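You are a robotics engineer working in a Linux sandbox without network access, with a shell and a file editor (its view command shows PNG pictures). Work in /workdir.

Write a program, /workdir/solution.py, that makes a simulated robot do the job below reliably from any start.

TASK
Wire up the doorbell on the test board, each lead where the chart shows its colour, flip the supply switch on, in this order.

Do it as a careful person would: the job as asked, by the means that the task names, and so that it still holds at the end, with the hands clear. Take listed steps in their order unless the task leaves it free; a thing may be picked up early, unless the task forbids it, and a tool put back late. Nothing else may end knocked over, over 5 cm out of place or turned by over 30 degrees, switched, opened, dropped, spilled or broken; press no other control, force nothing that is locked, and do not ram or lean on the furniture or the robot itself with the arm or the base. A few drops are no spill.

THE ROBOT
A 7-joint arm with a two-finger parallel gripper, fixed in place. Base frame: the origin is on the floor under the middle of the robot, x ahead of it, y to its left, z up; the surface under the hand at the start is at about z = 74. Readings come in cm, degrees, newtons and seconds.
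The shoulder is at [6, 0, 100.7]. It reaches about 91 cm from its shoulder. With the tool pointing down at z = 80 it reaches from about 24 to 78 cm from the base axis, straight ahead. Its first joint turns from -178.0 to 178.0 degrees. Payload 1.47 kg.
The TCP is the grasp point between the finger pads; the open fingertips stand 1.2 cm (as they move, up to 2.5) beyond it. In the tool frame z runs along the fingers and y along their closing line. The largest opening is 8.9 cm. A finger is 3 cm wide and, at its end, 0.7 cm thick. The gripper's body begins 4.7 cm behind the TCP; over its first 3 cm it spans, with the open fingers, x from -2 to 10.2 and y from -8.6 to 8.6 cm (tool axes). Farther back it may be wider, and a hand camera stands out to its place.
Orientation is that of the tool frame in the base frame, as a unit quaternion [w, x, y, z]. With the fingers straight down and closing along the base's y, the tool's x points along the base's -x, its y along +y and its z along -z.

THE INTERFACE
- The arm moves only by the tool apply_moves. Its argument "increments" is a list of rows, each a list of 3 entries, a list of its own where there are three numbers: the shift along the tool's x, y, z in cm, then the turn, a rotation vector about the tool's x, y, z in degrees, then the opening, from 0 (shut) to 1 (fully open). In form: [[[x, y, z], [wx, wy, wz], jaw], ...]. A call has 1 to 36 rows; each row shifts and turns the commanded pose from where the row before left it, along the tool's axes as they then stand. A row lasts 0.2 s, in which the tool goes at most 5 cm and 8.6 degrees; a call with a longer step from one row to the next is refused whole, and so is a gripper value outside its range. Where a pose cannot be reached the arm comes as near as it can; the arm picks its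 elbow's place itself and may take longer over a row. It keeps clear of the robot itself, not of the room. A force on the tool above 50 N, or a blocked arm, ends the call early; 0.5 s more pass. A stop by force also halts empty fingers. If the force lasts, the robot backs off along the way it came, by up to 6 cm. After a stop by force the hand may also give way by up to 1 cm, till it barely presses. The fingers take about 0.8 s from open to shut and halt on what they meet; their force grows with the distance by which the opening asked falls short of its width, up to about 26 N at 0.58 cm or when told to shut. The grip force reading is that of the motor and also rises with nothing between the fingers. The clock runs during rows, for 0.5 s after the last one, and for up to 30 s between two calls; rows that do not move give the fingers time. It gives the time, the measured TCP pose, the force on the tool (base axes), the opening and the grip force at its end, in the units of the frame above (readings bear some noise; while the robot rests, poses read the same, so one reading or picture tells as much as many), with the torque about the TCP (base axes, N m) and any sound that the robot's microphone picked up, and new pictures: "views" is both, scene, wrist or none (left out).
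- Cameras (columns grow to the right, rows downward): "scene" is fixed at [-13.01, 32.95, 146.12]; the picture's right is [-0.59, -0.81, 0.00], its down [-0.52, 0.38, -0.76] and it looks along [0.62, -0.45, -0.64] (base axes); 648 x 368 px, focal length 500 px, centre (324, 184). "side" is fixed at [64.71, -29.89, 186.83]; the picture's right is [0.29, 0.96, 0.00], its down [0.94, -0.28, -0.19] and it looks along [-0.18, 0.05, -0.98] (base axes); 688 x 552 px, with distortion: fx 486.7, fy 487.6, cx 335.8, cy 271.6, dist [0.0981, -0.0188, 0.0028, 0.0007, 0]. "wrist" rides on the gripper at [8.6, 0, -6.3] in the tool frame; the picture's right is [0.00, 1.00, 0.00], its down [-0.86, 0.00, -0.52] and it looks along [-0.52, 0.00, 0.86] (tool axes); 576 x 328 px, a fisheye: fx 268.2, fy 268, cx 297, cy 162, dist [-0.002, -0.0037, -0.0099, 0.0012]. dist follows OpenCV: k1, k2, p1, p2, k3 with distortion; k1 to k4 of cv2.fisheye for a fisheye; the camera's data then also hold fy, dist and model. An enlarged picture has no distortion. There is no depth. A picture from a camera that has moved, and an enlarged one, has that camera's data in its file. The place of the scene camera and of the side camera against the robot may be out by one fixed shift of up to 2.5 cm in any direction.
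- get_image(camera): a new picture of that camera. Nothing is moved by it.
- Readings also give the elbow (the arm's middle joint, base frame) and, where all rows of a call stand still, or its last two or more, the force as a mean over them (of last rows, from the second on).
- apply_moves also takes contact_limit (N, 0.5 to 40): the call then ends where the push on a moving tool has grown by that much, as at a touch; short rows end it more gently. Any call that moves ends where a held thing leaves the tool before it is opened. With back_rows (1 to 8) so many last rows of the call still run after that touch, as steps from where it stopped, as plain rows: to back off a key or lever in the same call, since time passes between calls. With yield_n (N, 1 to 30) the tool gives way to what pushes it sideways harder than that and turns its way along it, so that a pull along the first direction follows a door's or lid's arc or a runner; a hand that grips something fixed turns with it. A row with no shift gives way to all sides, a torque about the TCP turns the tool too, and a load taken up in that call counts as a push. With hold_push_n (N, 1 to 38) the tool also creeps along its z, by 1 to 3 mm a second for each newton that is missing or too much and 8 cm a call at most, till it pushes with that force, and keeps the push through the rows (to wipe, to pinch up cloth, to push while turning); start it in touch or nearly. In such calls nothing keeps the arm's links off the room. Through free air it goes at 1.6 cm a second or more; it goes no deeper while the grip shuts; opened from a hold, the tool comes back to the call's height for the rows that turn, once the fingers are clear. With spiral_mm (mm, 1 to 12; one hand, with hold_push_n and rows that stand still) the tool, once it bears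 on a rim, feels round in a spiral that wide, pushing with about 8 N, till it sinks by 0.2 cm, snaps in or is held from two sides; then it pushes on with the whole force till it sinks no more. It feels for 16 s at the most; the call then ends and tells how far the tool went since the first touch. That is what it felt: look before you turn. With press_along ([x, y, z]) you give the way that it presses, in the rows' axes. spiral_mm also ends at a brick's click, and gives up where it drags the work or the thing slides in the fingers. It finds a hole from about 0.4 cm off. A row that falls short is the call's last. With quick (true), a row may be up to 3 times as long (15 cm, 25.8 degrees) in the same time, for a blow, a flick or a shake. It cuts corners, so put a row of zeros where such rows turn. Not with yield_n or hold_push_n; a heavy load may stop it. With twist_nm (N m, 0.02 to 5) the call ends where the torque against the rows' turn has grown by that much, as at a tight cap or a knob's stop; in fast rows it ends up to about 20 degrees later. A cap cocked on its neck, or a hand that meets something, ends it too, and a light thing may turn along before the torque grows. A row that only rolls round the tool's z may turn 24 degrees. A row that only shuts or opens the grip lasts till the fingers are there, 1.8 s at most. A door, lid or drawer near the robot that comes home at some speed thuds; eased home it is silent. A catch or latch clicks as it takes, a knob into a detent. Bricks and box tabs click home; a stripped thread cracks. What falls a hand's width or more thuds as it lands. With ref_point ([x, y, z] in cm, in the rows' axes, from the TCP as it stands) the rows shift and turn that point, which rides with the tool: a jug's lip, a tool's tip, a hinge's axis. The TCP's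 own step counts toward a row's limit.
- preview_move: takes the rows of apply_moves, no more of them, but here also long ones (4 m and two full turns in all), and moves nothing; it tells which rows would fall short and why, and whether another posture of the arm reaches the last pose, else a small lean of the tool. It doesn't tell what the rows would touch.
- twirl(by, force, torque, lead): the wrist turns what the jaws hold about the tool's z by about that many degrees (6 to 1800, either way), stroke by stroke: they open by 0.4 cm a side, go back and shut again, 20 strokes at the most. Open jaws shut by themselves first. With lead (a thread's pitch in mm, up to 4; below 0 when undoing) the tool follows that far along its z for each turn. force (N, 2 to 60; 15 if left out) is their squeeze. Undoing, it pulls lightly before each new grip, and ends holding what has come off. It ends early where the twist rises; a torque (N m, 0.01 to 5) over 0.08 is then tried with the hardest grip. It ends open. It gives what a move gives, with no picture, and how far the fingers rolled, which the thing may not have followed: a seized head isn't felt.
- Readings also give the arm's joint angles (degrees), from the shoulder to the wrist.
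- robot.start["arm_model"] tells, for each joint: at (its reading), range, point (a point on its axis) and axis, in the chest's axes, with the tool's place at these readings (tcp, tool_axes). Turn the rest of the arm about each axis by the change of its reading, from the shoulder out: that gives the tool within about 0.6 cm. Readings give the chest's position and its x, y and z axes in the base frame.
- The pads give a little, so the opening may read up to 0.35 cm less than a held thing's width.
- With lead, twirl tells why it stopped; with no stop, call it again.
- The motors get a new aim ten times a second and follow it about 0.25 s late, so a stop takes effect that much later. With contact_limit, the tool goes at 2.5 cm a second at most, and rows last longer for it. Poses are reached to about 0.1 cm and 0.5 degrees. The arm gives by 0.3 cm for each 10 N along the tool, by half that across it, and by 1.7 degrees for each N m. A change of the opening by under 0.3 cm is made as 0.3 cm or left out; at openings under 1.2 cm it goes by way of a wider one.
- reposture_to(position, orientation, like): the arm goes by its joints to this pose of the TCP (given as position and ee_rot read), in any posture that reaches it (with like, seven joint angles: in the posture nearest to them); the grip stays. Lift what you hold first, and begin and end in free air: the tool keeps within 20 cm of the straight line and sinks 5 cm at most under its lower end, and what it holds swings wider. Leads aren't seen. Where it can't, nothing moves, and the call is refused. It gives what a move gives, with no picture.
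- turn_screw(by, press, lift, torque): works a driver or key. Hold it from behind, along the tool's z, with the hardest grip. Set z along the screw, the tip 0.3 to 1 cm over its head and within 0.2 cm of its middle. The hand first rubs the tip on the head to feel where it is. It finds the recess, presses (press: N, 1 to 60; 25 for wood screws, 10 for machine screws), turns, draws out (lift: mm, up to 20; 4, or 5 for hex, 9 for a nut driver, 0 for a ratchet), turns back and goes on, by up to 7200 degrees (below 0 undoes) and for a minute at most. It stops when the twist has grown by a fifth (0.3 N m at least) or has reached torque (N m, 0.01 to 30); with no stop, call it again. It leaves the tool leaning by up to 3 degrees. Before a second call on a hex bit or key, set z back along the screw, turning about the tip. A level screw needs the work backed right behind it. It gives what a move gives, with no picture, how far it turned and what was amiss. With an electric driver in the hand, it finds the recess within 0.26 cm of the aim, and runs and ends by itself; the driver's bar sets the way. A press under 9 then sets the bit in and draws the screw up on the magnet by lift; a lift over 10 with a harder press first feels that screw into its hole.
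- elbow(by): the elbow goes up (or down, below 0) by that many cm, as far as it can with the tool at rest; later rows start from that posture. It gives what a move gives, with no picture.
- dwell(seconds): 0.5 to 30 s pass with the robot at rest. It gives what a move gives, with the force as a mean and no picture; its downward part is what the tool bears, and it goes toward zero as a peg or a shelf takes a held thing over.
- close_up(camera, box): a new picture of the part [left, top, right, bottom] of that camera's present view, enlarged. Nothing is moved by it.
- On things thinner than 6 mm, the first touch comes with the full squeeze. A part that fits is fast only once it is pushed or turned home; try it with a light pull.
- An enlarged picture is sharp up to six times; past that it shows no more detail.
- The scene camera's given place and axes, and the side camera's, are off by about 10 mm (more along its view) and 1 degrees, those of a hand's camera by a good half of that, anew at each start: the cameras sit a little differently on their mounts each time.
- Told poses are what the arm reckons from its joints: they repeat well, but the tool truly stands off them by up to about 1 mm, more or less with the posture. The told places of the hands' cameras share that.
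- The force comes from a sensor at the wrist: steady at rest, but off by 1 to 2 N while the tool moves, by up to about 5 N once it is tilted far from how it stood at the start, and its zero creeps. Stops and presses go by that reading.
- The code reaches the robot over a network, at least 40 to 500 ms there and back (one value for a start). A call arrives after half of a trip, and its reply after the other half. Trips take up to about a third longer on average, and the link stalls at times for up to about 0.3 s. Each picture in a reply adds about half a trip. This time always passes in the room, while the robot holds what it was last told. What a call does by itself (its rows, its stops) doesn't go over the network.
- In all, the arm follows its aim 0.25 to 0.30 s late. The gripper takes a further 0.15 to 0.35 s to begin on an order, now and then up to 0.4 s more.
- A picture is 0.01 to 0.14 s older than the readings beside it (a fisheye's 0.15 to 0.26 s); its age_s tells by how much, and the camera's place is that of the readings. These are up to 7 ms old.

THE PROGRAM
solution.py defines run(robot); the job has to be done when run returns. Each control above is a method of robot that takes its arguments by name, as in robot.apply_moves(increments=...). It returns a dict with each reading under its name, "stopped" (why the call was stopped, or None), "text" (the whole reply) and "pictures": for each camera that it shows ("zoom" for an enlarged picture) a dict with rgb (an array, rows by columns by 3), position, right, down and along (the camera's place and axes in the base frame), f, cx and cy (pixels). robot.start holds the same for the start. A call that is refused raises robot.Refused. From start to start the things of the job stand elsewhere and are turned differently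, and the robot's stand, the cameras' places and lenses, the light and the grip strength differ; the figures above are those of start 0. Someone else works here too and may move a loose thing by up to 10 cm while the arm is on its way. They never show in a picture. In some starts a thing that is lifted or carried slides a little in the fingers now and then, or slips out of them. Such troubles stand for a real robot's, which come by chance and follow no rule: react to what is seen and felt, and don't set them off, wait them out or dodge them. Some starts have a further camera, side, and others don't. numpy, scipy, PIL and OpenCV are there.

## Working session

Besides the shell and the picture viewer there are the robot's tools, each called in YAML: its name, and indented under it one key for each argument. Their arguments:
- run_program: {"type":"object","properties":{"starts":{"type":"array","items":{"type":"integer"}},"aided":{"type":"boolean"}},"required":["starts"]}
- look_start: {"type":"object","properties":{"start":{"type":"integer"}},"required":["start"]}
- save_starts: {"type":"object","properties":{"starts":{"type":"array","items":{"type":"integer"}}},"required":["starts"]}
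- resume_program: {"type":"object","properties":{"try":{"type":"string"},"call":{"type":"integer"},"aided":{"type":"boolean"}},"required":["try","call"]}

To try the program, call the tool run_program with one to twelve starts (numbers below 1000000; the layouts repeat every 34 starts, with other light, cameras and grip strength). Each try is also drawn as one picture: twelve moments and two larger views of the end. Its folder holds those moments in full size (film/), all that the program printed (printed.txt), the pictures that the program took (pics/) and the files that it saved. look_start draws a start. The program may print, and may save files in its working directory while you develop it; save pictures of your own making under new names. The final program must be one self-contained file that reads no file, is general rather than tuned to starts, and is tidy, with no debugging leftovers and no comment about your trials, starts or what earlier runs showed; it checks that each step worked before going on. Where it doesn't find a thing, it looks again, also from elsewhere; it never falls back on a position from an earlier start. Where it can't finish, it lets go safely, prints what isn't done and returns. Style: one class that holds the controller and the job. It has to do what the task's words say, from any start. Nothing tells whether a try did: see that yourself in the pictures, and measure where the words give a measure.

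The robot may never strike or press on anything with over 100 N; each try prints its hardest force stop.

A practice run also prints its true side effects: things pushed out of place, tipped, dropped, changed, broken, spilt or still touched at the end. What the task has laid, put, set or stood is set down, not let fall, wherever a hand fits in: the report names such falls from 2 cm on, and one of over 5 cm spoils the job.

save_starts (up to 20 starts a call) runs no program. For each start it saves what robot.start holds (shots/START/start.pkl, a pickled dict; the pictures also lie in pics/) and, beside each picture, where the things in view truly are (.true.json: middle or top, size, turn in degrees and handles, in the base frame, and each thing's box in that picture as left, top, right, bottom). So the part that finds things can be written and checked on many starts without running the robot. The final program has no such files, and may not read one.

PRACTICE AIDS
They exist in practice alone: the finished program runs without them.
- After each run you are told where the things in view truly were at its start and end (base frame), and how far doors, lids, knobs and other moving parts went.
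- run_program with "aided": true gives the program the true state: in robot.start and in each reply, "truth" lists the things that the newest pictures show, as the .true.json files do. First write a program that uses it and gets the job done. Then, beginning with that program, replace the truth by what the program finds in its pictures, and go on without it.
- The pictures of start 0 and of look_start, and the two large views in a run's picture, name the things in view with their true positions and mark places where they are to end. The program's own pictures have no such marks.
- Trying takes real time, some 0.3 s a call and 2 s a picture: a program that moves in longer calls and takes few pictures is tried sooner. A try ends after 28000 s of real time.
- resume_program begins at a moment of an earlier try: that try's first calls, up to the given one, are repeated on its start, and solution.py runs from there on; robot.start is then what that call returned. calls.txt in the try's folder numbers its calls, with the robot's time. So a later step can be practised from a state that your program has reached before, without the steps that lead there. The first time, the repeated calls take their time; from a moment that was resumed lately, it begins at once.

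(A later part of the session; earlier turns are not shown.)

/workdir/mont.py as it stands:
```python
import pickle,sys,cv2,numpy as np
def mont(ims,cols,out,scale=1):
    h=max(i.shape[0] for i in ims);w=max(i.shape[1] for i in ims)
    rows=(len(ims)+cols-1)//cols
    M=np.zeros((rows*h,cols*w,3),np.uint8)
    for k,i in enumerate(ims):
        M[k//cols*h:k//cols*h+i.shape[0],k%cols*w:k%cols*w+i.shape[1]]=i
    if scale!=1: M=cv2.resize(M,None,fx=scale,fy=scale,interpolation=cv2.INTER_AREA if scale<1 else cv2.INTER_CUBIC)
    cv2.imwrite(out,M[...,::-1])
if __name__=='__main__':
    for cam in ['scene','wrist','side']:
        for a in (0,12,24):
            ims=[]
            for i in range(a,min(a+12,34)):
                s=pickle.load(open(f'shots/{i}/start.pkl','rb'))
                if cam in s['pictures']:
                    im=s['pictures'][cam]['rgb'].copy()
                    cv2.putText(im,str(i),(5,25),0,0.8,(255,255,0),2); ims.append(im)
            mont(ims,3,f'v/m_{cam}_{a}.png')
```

View /workdir/v/m_scene_12.png

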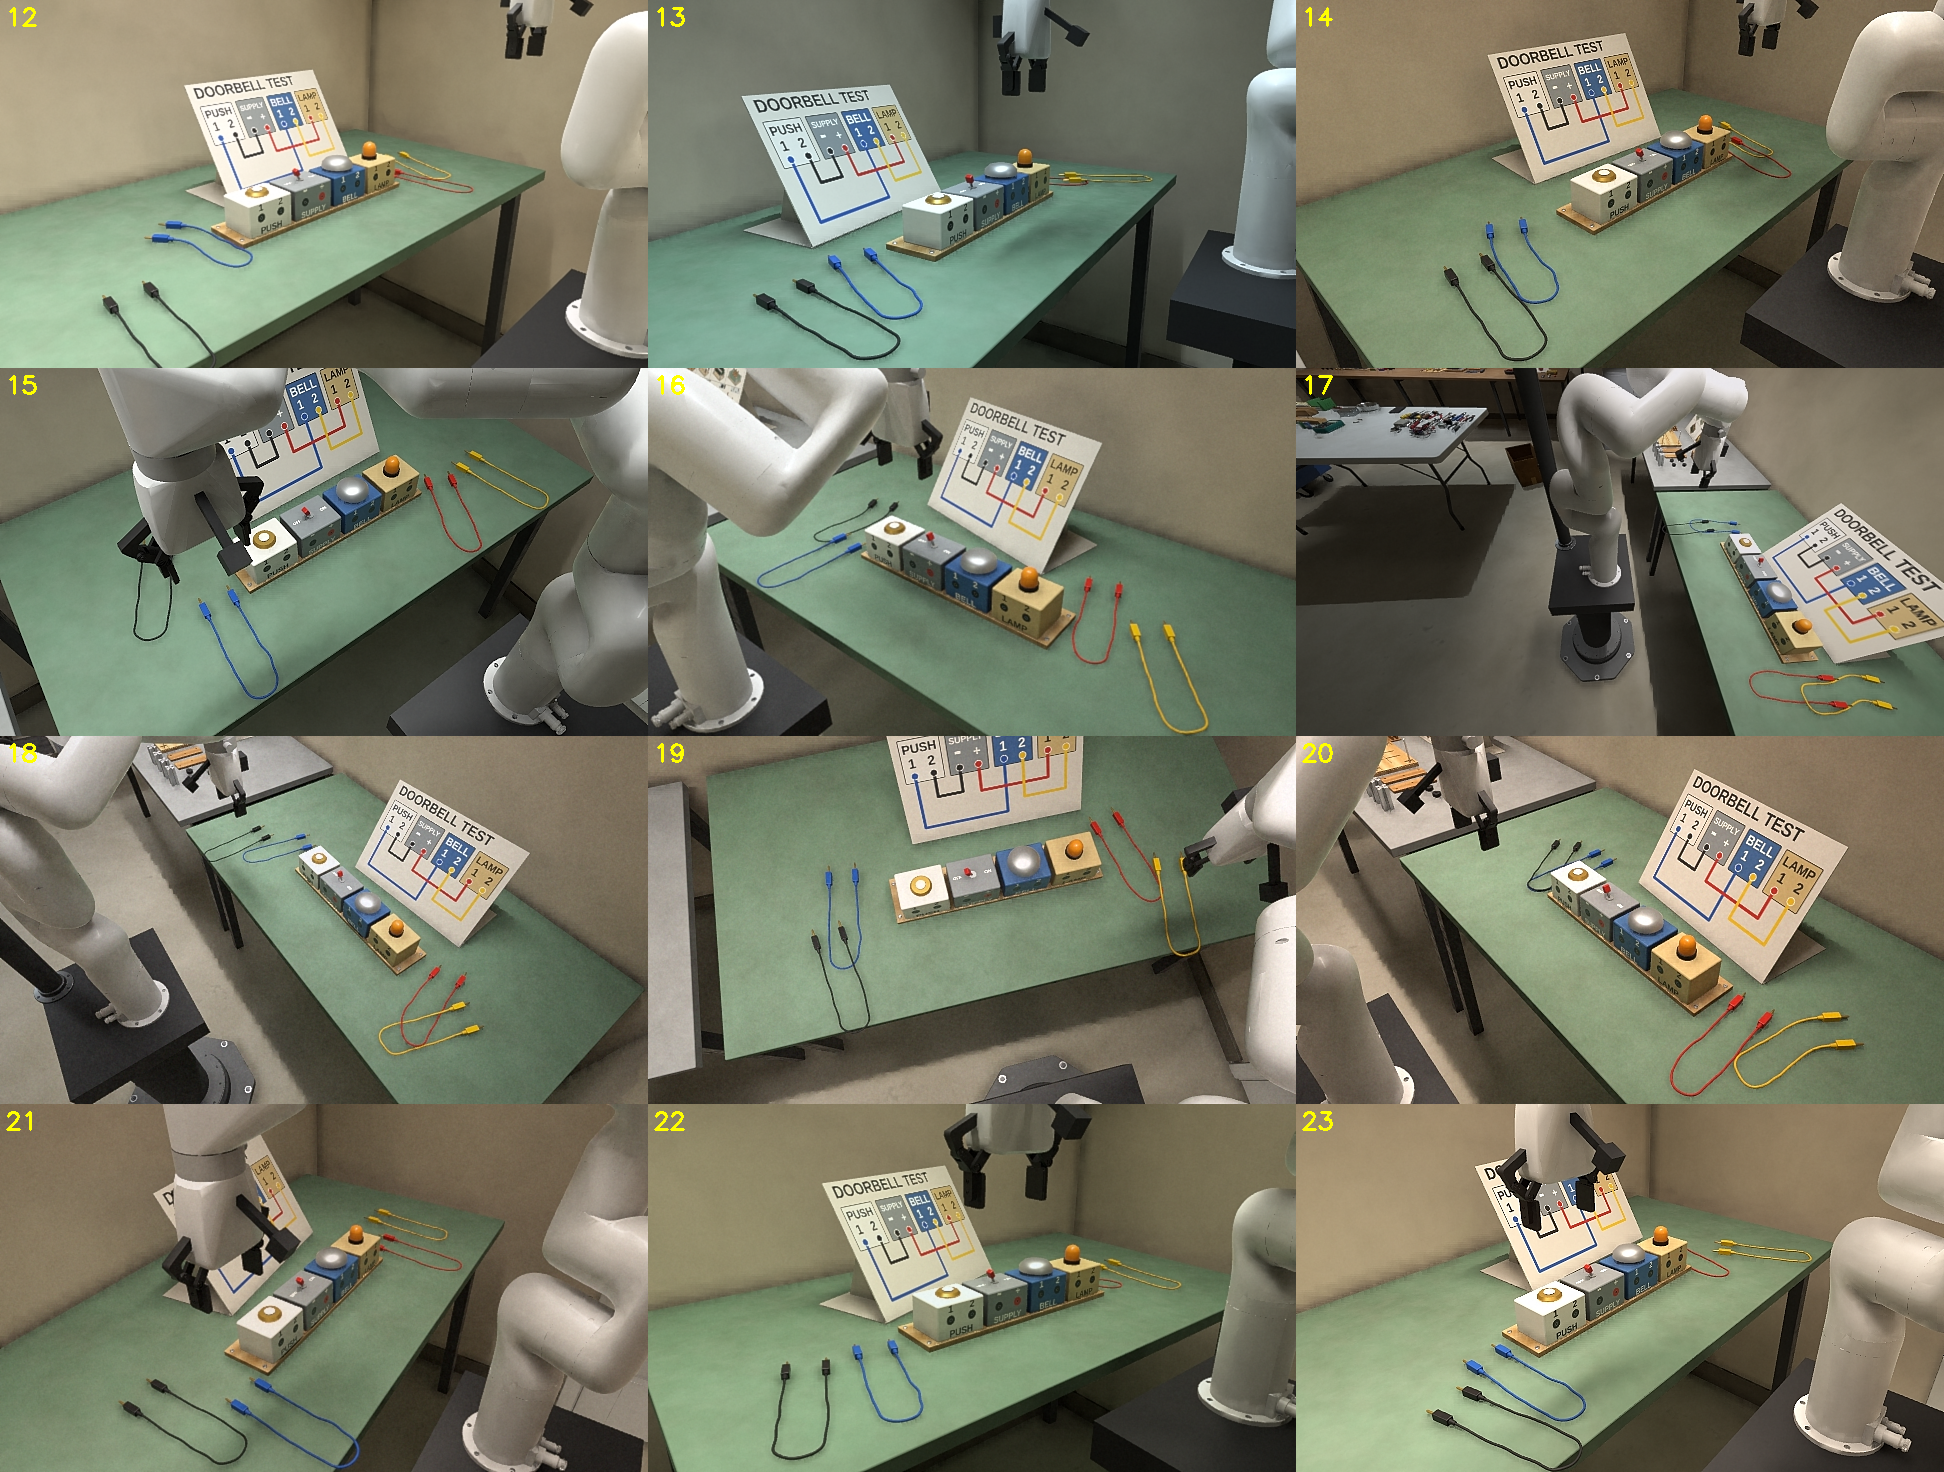

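View /workdir/v/m_scene_24.png

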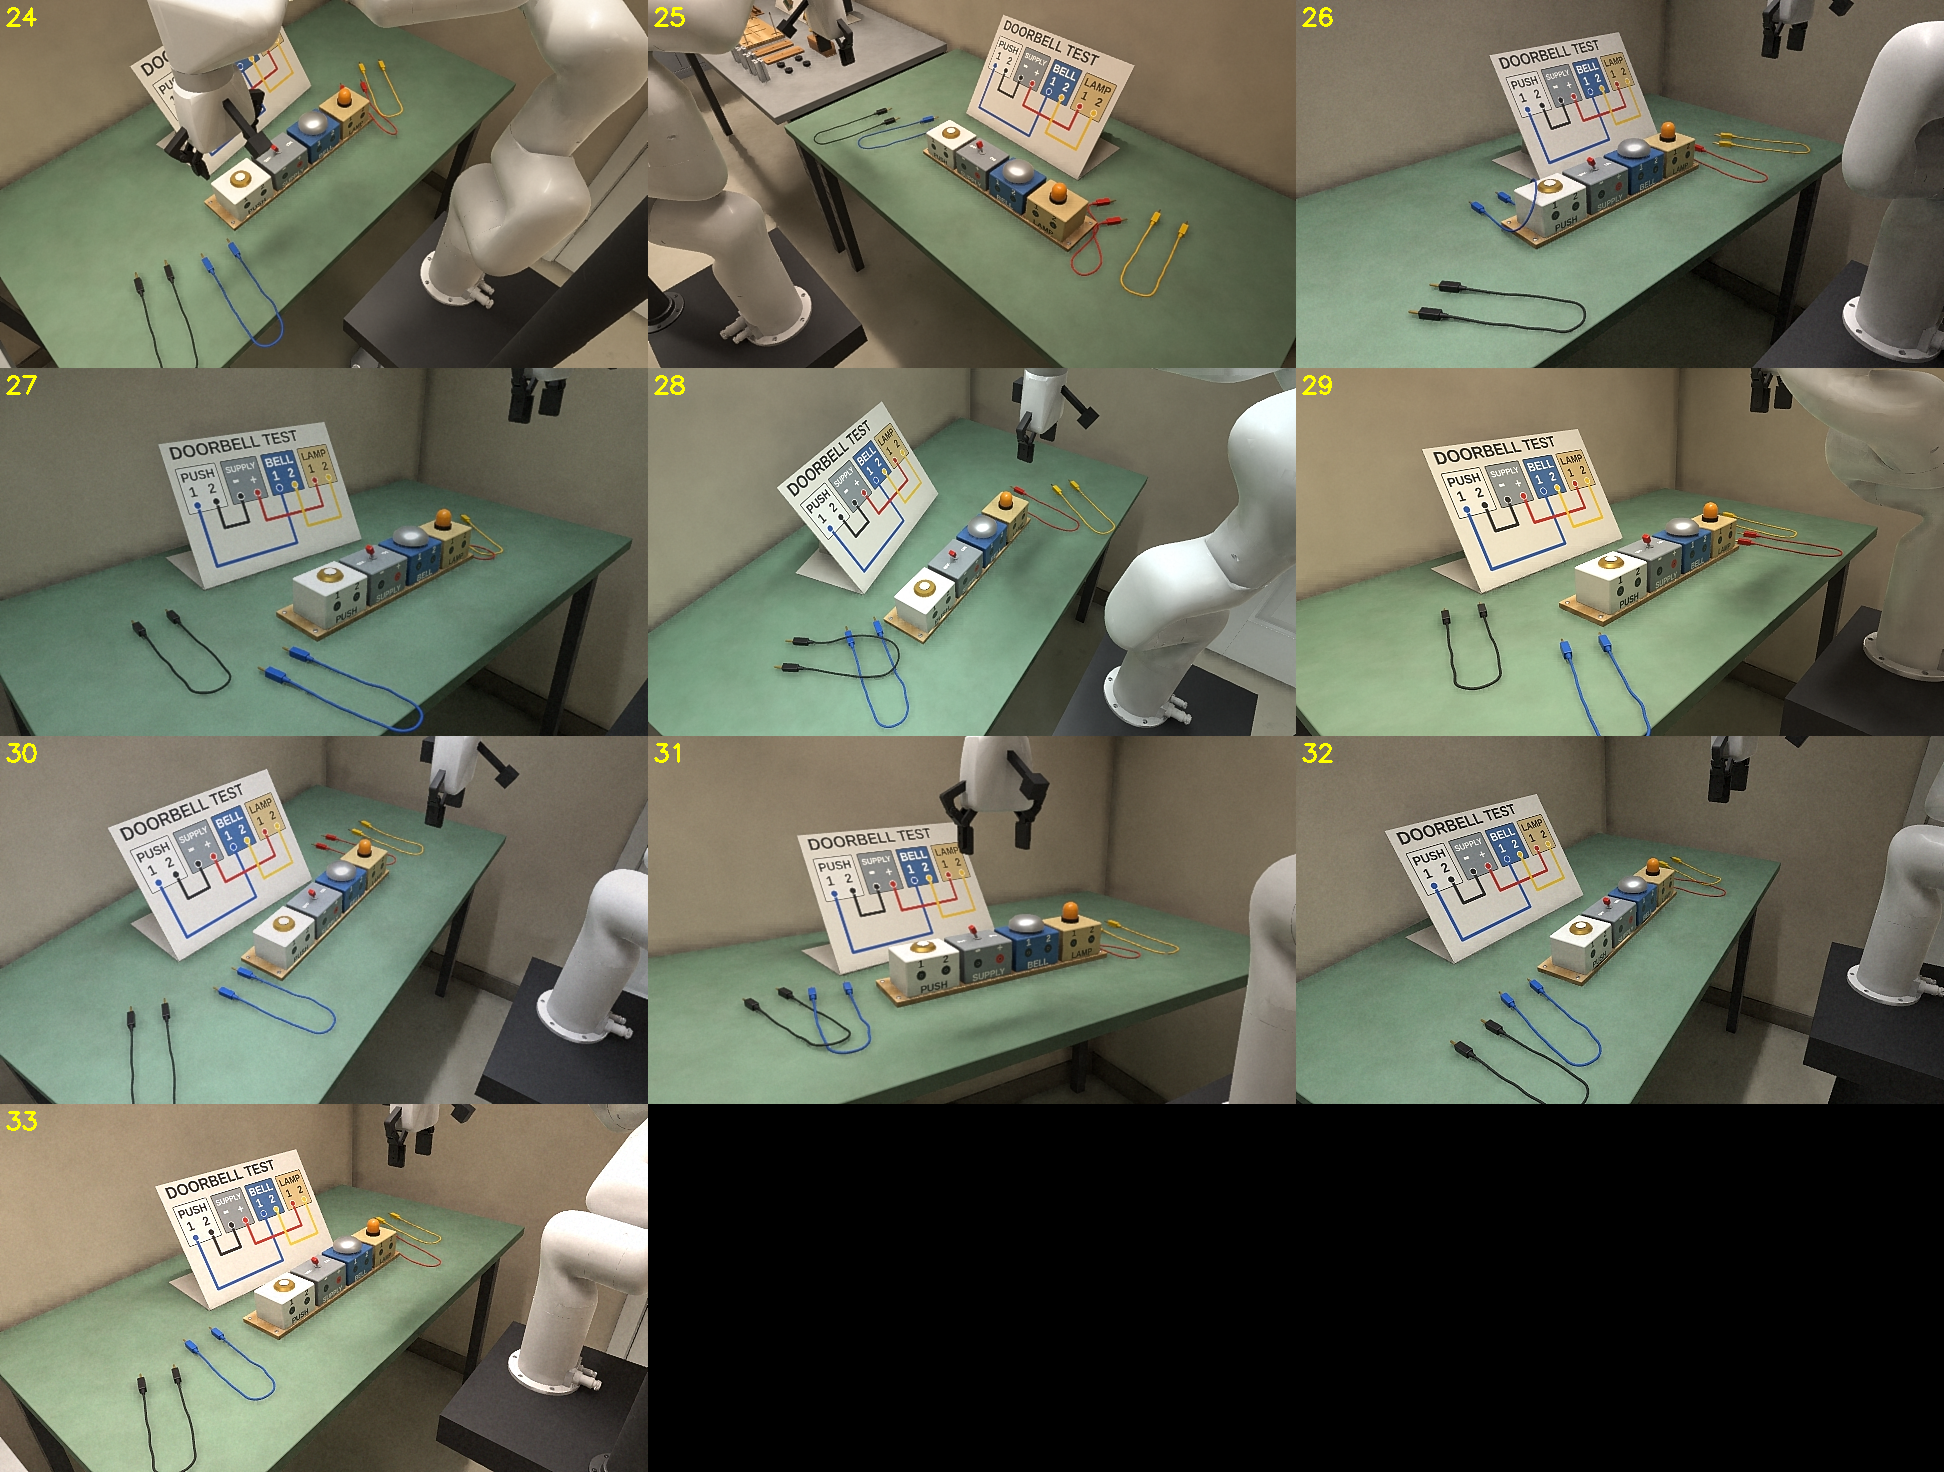

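```bash
cd /workdir; grep -h -o '{"name": "wiring chart[^}]*}' shots/*/pics/*.true.json | head -3
cat > base.py <<'E'
import numpy as np, pickle, time
from scipy.spatial.transform import Rotation as Rot
DOWN=np.diag([-1.,1.,-1.])
def ori(yaw=0,tilt=0,roll=0):
    return Rot.from_euler('z',yaw,degrees=True).as_matrix()@Rot.from_euler('x',roll,degrees=True).as_matrix()@Rot.from_euler('y',-tilt,degrees=True).as_matrix()@DOWN
class B:
    def __init__(s,robot):
        s.r=robot; s.log=[]; s.take(robot.start); s.jaw=min(1.0,robot.start['gripper_width']/8.88)
    def take(s,o,tag=''):
        s.o=o
        if 'position' in o:
            s.p=np.array(o['position'],float); q=o['ee_rot']; s.R=Rot.from_quat([q[1],q[2],q[3],q[0]]).as_matrix()
        if o.get('truth'): s.truth=o['truth']
        s.log.append((tag,o)); return o
    def rows(s,p,R,jaw,step=3.,turn=7.):
        dp=np.array(p,float)-s.p; rv=Rot.from_matrix(s.R.T@R).as_rotvec(degrees=True)
        n=int(max(1,np.ceil(np.linalg.norm(dp)/step),np.ceil(np.linalg.norm(rv)/turn)))
        out=[];Rc=s.R.copy()
        for i in range(n):
            out.append([(Rc.T@dp/n).tolist(),(rv/n).tolist(),jaw]); Rc=Rc@Rot.from_rotvec(rv/n,degrees=True).as_matrix()
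        return out
    def go(s,p,R=None,jaw=None,step=3.,still=0,tag='',**k):
        if jaw is not None: s.jaw=jaw
        if R is None: R=s.R
        rows=s.rows(p,R,s.jaw,step)+[[[0,0,0],[0,0,0],s.jaw]]*still
        o=s.take(s.r.apply_moves(increments=rows,**k),tag)
        print('GO',tag,np.round(p,2),'->',o['position'],'rot err',np.round(Rot.from_matrix(R.T@s.R).as_rotvec(degrees=True),2),'F',o['force'],'T',o['torque'],'w',o['gripper_width'],o['gripper_force'],o['stopped'],o['clock'],o['joint angles'])
        return o
    def grip(s,jaw,n=1):
        s.jaw=jaw
        o=s.take(s.r.apply_moves(increments=[[[0,0,0],[0,0,0],jaw]]*n))
        print('GRIP',jaw,o['position'],'F',o['force'],'w',o['gripper_width'],o['gripper_force'],o['stopped'],o['clock']); return o
    def pic(s,cam='wrist',tag=''): return s.take(s.r.get_image(camera=cam),tag)
    def zoom(s,box,cam='wrist',tag=''): return s.take(s.r.close_up(camera=cam,box=[int(b) for b in box]),tag)
    def save(s): pickle.dump(s.log,open('log.pkl','wb'))
E
cat base.py > solution.py; cat >> solution.py <<'E'
def run(robot):
    b=B(robot)
    print(dir(robot))
    try:
        sw=np.array([56.7,-10.3,82.])
        o=b.go([42,-15,95],ori(0,15),tag='a'); print(o['text']); print(o.keys())
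        o=b.pic(); print(o['text']); print(o.keys())
        o=b.zoom([150,60,444,240]); print(o['text']); print({k:(v if k!='rgb' else v.shape) for k,v in o['pictures']['zoom'].items()})
        b.go([47,-10,81],ori(0,15)); b.pic()
        o=b.zoom([200,100,400,300]); print({k:(v if k!='rgb' else v.shape) for k,v in o['pictures']['zoom'].items()})
        b.go([62.1,13.9,88],ori(0,0)); b.pic()
        b.go([62.1,13.9,80],ori(0,0)); b.pic()
        o=b.zoom([247,130,347,260]); print({k:(v if k!='rgb' else v.shape) for k,v in o['pictures']['zoom'].items()})
        for j in (0.6,0.35,0.15,0):
            b.grip(j); b.pic()
        b.zoom([100,100,300,300],'scene')
        b.go([50,5,80]);
        b.go([50,5,74.5],step=.3,contact_limit=4)
        b.go([50,5,80]);
        b.grip(0.35)
        b.go([50,5,74.5],step=.3,contact_limit=4)
        b.go([50,5,80]);
        b.go([62.1,13.9,80]);
        o=b.go([62.1,13.9,74.5],step=.3,contact_limit=4); print(o['text'])
        b.go(b.p+[0,0,.5]); b.pic()
        b.grip(0); b.pic()
        b.zoom([140,180,240,260],'scene')
        b.go(b.p+[0,0,4]); b.pic()
        b.zoom([247,200,347,328])
        b.go([45,13.9,80]); b.pic('side')
        b.go([45,2,80]); b.pic('side'); b.pic()
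        b.zoom([247,200,347,328])
        b.pic('scene')
    finally: b.save()
E
```

```text
{"name": "wiring chart", "centre": [84.9, 14.7, 87.3], "size": [42.0, 19.3, 26.5], "yaw": -87.0, "tilt": 0, "foot_top_z": [74.0, 100.5], "box": [93, 85, 293, 249]}
{"name": "wiring chart", "centre": [84.9, 14.7, 87.3], "size": [42.0, 19.3, 26.5], "yaw": -87.0, "tilt": 0, "foot_top_z": [74.0, 100.5], "box": [83, 337, 328, 560]}
{"name": "wiring chart", "centre": [84.9, 14.7, 87.3], "size": [42.0, 19.3, 26.5], "yaw": -87.0, "tilt": 0, "foot_top_z": [74.0, 100.5], "box": [184, 232, 439, 356]}
```

run_program:
  starts: [0]
  aided: true

```text
start 0: the program crashed; ended at 27 s after 28 calls; force stops 3, the hardest at 69 N; side effects: none; picture: runs/003_start0/film.png
truly, at the start (base frame, cm): patch lead middle [47.6, 36.7, 74.3]; banana plug middle [60.2, 31.8, 74.6], turned -125.0 degrees; banana plug middle [56.7, 26.7, 74.6], turned -125.0 degrees; patch lead middle [48.9, 17.1, 74.3]; banana plug middle [62.2, 20.1, 74.6], turned -90.0 degrees; banana plug middle [62.1, 13.9, 74.6], turned -90.0 degrees; patch lead middle [61.5, -45.2, 74.3]; banana plug middle [75.0, -42.5, 74.6], turned -96.0 degrees; banana plug middle [74.3, -48.7, 74.6], turned -96.0 degrees; patch lead middle [43.7, -63.9, 74.3]; banana plug middle [56.0, -58.4, 74.6], turned -79.0 degrees; banana plug middle [57.2, -64.5, 74.6], turned -79.0 degrees; supply switch middle [56.7, -9.3, 84.0], turned to -26.0 degrees (shut -26.0, open 26.0)
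truly, at the end (base frame, cm): patch lead middle [47.6, 36.7, 74.3]; banana plug middle [60.2, 31.8, 74.6], turned -125.0 degrees; banana plug middle [56.7, 26.7, 74.6], turned -125.0 degrees; patch lead middle [48.9, 17.1, 74.3]; banana plug middle [62.2, 20.1, 74.6], turned -90.0 degrees; banana plug middle [62.1, 13.9, 74.6], turned -90.0 degrees; patch lead middle [61.5, -45.2, 74.3]; banana plug middle [75.0, -42.5, 74.6], turned -96.0 degrees; banana plug middle [74.3, -48.7, 74.6], turned -96.0 degrees; patch lead middle [43.7, -63.9, 74.3]; banana plug middle [56.0, -58.4, 74.6], turned -79.0 degrees; banana plug middle [57.2, -64.5, 74.6], turned -79.0 degrees; supply switch middle [56.7, -9.3, 84.0], turned to -26.0 degrees (shut -26.0, open 26.0); wiring chart middle [81.1, -16.6, 87.3], turned -83.0 degrees
truly, parts that move: supply switch turns from -26 (shut) to 26 (open) degrees: -26 at the start, -26 to -26 on the way, -26 at the end
] w 3.08 0.8 None 10.9
GRIP 0.15 [50.85, -0.72, 82.2] F [-5.1, 2.6, 1.4] w 1.44 1.1 None 12.3
GRIP 0 [50.85, -0.83, 82.2] F [-4.9, 0.4, 0.5] w 0.0 19.4 None 13.7
GO  [50  5 80] -> [50.14, 4.82, 79.98] rot err [ 0.12 -0.34  0.12] F [-0.1, -0.1, 0.3] T [0.0, -0.01, 0.0] w 0.0 20.0 None 15.3 [108.1, -57.1, -95.6, 131.7, -72.7, 64.1, -124.3]
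GO  [50.   5.  74.5] -> [50.12, 4.96, 76.57] rot err [-0.11  0.12  0.12] F [-0.1, 0.0, 0.4] T [-0.01, 0.0, -0.01] w 0.0 19.6 stopped in row 14: the force on the tool changed by as much as was asked; the commanded pose now lies on the row's line, as far along as the tool got 18.7 [111.1, -58.8, -101.3, 131.5, -77.3, 61.1, -122.1]
GO  [50  5 80] -> [49.94, 4.99, 79.98] rot err [-0.   -0.11  0.  ] F [-0.3, 0.1, -0.2] T [-0.01, -0.05, -0.02] w 0.0 19.4 None 19.7 [108.0, -56.7, -95.6, 132.1, -72.4, 63.6, -124.1]
GRIP 0.35 [49.94, 5.0, 79.98] F [0.1, -0.1, -0.1] w 3.08 0.1 None 21.2
GO  [50.   5.  74.5] -> [49.99, 4.97, 76.67] rot err [0. 0. 0.] F [0.1, -0.2, 0.5] T [0.03, 0.01, -0.02] w 3.08 0.1 stopped in row 13: the force on the tool changed by as much as was asked; the commanded pose now lies on the row's line, as far along as the tool got 24.5 [110.9, -58.2, -101.3, 131.9, -77.0, 60.8, -122.2]
GO  [50  5 80] -> [49.97, 5.05, 79.98] rot err [ 0.12 -0.11  0.11] F [0.3, -0.2, 0.1] T [0.03, 0.04, -0.01] w 3.08 0.0 None 25.6 [108.2, -56.3, -95.7, 132.0, -72.2, 63.3, -124.2]
GO  [62.1 13.9 80. ] -> [51.01, 6.16, 79.85] rot err [2.38 3.01 1.8 ] F [-2.7, -1.3, 1.7] T [-0.09, 0.05, -0.08] w 3.16 0.7 stopped in row 3: the force on the tool passed its limit at 69 N (the readings are from after the stop); the commanded pose is now the measured one 26.7 [115.1, -55.6, -98.2, 126.8, -69.1, 67.0, -122.4]
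Traceback (most recent call last):
  File "solution.py", line 59, in run
    o=b.go([62.1,13.9,74.5],step=.3,contact_limit=4); print(o['text'])
  File "solution.py", line 26, in go
    o=s.take(s.r.apply_moves(increments=rows,**k),tag)
             ~~~~~~~~~~~~~~~^^^^^^^^^^^^^^^^^^^^^
Refused: the rows must be a list of 1 to 36 entries
```

```bash
cd /workdir; ls runs runs/003_start0 runs/003_start0/pics; head -c 6000 runs/003_start0/printed.txt; head -12 runs/003_start0/calls.txt
```

```text
runs:
003_start0

runs/003_start0:
calls.txt
film
film.png
log.pkl
pics
printed.txt
solution.py

runs/003_start0/pics:
000_scene.json
000_scene.png
000_side.json
000_side.png
000_wrist.json
000_wrist.png
002_wrist.json
002_wrist.png
003_zoom.json
003_zoom.png
005_wrist.json
005_wrist.png
006_zoom.json
006_zoom.png
009_wrist.json
009_wrist.png
011_wrist.json
011_wrist.png
012_zoom.json
012_zoom.png
014_wrist.json
014_wrist.png
016_wrist.json
016_wrist.png
019_wrist.json
019_wrist.png
021_wrist.json
021_wrist.png
022_zoom.json
022_zoom.png
['Refused', '__class__', '__delattr__', '__dict__', '__dir__', '__doc__', '__eq__', '__firstlineno__', '__format__', '__ge__', '__getattr__', '__getattribute__', '__getstate__', '__gt__', '__hash__', '__init__', '__init_subclass__', '__le__', '__lt__', '__module__', '__ne__', '__new__', '__reduce__', '__reduce_ex__', '__repr__', '__setattr__', '__sizeof__', '__static_attributes__', '__str__', '__subclasshook__', '__weakref__', '_answer', '_n', 'start']
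GO a [ 42 -15  95] -> [41.97, -15.0, 95.0] rot err [-0.24 -0.06 -0.08] F [0.0, -0.4, 0.2] T [0.02, -0.01, -0.02] w 8.88 0.1 None 2.0 [53.8, -67.7, -63.0, 142.0, -60.8, 73.6, -158.7]
clock: 2.0
position: [41.97, -15.0, 95.0]
ee_rot: [0.131, -0.001, 0.991, 0.002]
force: [0.0, -0.4, 0.2]
torque: [0.02, -0.01, -0.02]
gripper_width: 8.88
gripper_force: 0.1
joint angles: [53.8, -67.7, -63.0, 142.0, -60.8, 73.6, -158.7]
elbow: [-5.7, -23.9, 114.0]
joints allow a turn about the tool's z of: [360.0, -20.0]
chest position: [0.0, 0.0, 100.72]
chest axes: [[1.0, 0.0, 0.0], [0.0, 1.0, 0.0], [0.0, 0.0, 1.0]]
dict_keys(['stopped', 'text', 'clock', 'position', 'ee_rot', 'force', 'torque', 'gripper_width', 'gripper_force', 'joint angles', 'elbow', "joints allow a turn about the tool's z of", 'chest position', 'chest axes', 'truth', 'pictures'])
taken
dict_keys(['stopped', 'text', 'taken', 'truth', 'pictures'])
1.65 times; it has an f, cx and cy of its own
{'position': array([ 31.99, -14.98,  98.93]), 'right': array([-0.0031,  1.    ,  0.0025]), 'down': array([6.914e-01, 3.000e-04, 7.224e-01]), 'along': array([ 0.7224,  0.0041, -0.6914]), 'f': 443.5, 'cx': 287.8, 'cy': 313.2, 'age_s': 0.249, 'rgb': (576, 576, 3)}
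GO  [ 47 -10  81] -> [47.03, -9.97, 80.96] rot err [ 0.21  0.07 -0.14] F [-0.3, 0.2, -0.5] T [-0.02, -0.05, -0.02] w 8.88 0.0 None 4.2 [73.6, -62.4, -90.8, 143.5, -83.4, 55.7, -141.7]
{'position': array([ 37.06, -10.01,  84.91]), 'right': array([-0.0025,  1.    , -0.0029]), 'down': array([0.6919, 0.0037, 0.7221]), 'along': array([ 7.221e-01, -2.000e-04, -6.919e-01]), 'f': 663.4, 'cx': 278.1, 'cy': 170.8, 'age_s': 0.252, 'rgb': (576, 576, 3)}
GO  [62.1 13.9 88. ] -> [50.9, -1.91, 82.59] rot err [ 1.83 -5.96  0.23] F [-4.7, -0.9, 2.1] T [0.02, -0.01, 0.07] w 8.88 0.1 stopped in row 6: the force on the tool passed its limit at 56 N (the readings are from after the stop); the commanded pose is now the measured one 6.2 [96.7, -58.2, -90.9, 131.5, -71.5, 66.0, -134.2]
GO  [62.1 13.9 80. ] -> [50.94, -0.98, 82.23] rot err [ 2.41 -4.36  0.11] F [-4.4, -1.6, 1.2] T [0.04, 0.03, 0.07] w 8.88 0.0 stopped in row 3: the force on the tool passed its limit at 50 N (the readings are from after the stop); the commanded pose is now the measured one 7.5 [99.8, -57.7, -92.0, 130.1, -70.3, 67.2, -133.4]
{'position': array([41.86, -0.73, 87.88]), 'right': array([ 0.0021,  0.9991, -0.0404]), 'down': array([0.8141, 0.0217, 0.5804]), 'along': array([ 0.5807, -0.0341, -0.8134]), 'f': 1130.9, 'cx': 287.8, 'cy': 137.4, 'age_s': 0.253, 'rgb': (576, 576, 3)}
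GRIP 0.6 [50.86, -0.86, 82.31] F [-5.8, 0.1, 3.5] w 5.32 0.3 None 9.1
GRIP 0.35 [50.86, -0.76, 82.25] F [-5.8, 2.0, 2.8] w 3.08 0.8 None 10.9
GRIP 0.15 [50.85, -0.72, 82.2] F [-5.1, 2.6, 1.4] w 1.44 1.1 None 12.3
GRIP 0 [50.85, -0.83, 82.2] F [-4.9, 0.4, 0.5] w 0.0 19.4 None 13.7
GO  [50  5 80] -> [50.14, 4.82, 79.98] rot err [ 0.12 -0.34  0.12] F [-0.1, -0.1, 0.3] T [0.0, -0.01, 0.0] w 0.0 20.0 None 15.3 [108.1, -57.1, -95.6, 131.7, -72.7, 64.1, -124.3]
GO  [50.   5.  74.5] -> [50.12, 4.96, 76.57] rot err [-0.11  0.12  0.12] F [-0.1, 0.0, 0.4] T [-0.01, 0.0, -0.01] w 0.0 19.6 stopped in row 14: the force on the tool changed by as much as was asked; the commanded pose now lies on the row's line, as far along as the tool got 18.7 [111.1, -58.8, -101.3, 131.5, -77.3, 61.1, -122.1]
GO  [50  5 80] -> [49.94, 4.99, 79.98] rot err [-0.   -0.11  0.  ] F [-0.3, 0.1, -0.2] T [-0.01, -0.05, -0.02] w 0.0 19.4 None 19.7 [108.0, -56.7, -95.6, 132.1, -72.4, 63.6, -124.1]
GRIP 0.35 [49.94, 5.0, 79.98] F [0.1, -0.1, -0.1] w 3.08 0.1 None 21.2
GO  [50.   5.  74.5] -> [49.99, 4.97, 76.67] rot err [0. 0. 0.] F [0.1, -0.2, 0.5] T [0.03, 0.01, -0.02] w 3.08 0.1 stopped in row 13: the force on the tool changed by as much as was asked; the commanded pose now lies on the row's line, as far along as the tool got 24.5 [110.9, -58.2, -101.3, 131.9, -77.0, 60.8, -122.2]
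GO  [50  5 80] -> [49.97, 5.05, 79.98] rot err [ 0.12 -0.11  0.11] F [0.3, -0.2, 0.1] T [0.03, 0.04, -0.01] w 3.08 0.0 None 25.6 [108.2, -56.3, -95.7, 132.0, -72.2, 63.3, -124.2]
GO  [62.1 13.9 80. ] -> [51.01, 6.16, 79.85] rot err [2.38 3.01 1.8 ] F [-2.7, -1.3, 1.7] T [-0.09, 0.05, -0.08] w 3.16 0.7 stopped in row 3: the force on the tool passed its limit at 69 N (the readings are from after the stop); the commanded pose is now the measured one 26.7 [115.1, -55.6, -98.2, 126.8, -69.1, 67.0, -122.4]
Traceback (most recent call last):
  File "solution.py", line 59, in run
    o=b.go([62.1,13.9,74.5],step=.3,contact_limit=4); print(o['text'])
  File "solution.py", line 26, in go
    o=s.take(s.r.apply_moves(increments=rows,**k),tag)
             ~~~~~~~~~~~~~~~^^^^^^^^^^^^^^^^^^^^^
Refused: the rows must be a list of 1 to 36 entries
1 2.0 s apply_moves
2 2.1 s get_image
3 2.3 s close_up
4 4.2 s apply_moves
5 4.3 s get_image
6 4.5 s close_up
7 6.2 s apply_moves
8 6.4 s get_image
9 7.5 s apply_moves
10 7.6 s get_image
11 7.7 s close_up
12 9.1 s apply_moves
```

View /workdir/runs/003_start0/film.png

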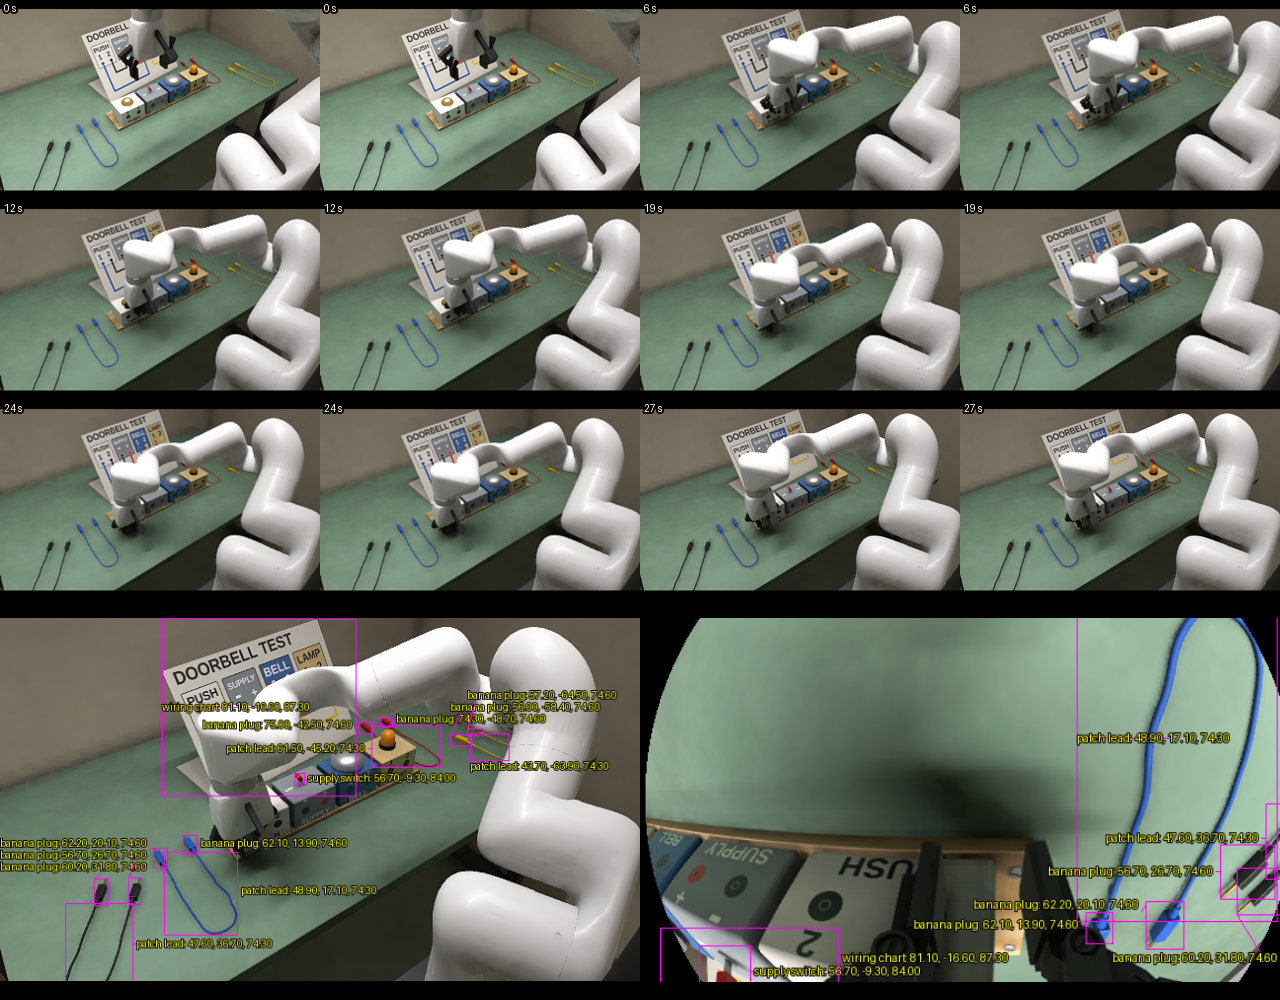

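```bash
cd /workdir; cat > m.py <<'E'
import sys,cv2,glob
from mont import mont
run=glob.glob(f'runs/{sys.argv[1]}*')[0]; cols=int(sys.argv[2]); sc=float(sys.argv[3])
ims=[]
for n in sys.argv[4:]:
    for f in sorted(glob.glob(f'{run}/pics/{int(n):03d}_*.png')):
        im=cv2.imread(f)[...,::-1].copy(); cv2.putText(im,n,(5,25),0,0.8,(255,255,0),2); ims.append(im)
mont(ims,cols,'v/a.png',sc)
E
python3 m.py 003 3 1 2 3 6 5 19 21
```

```text
(no output)
```

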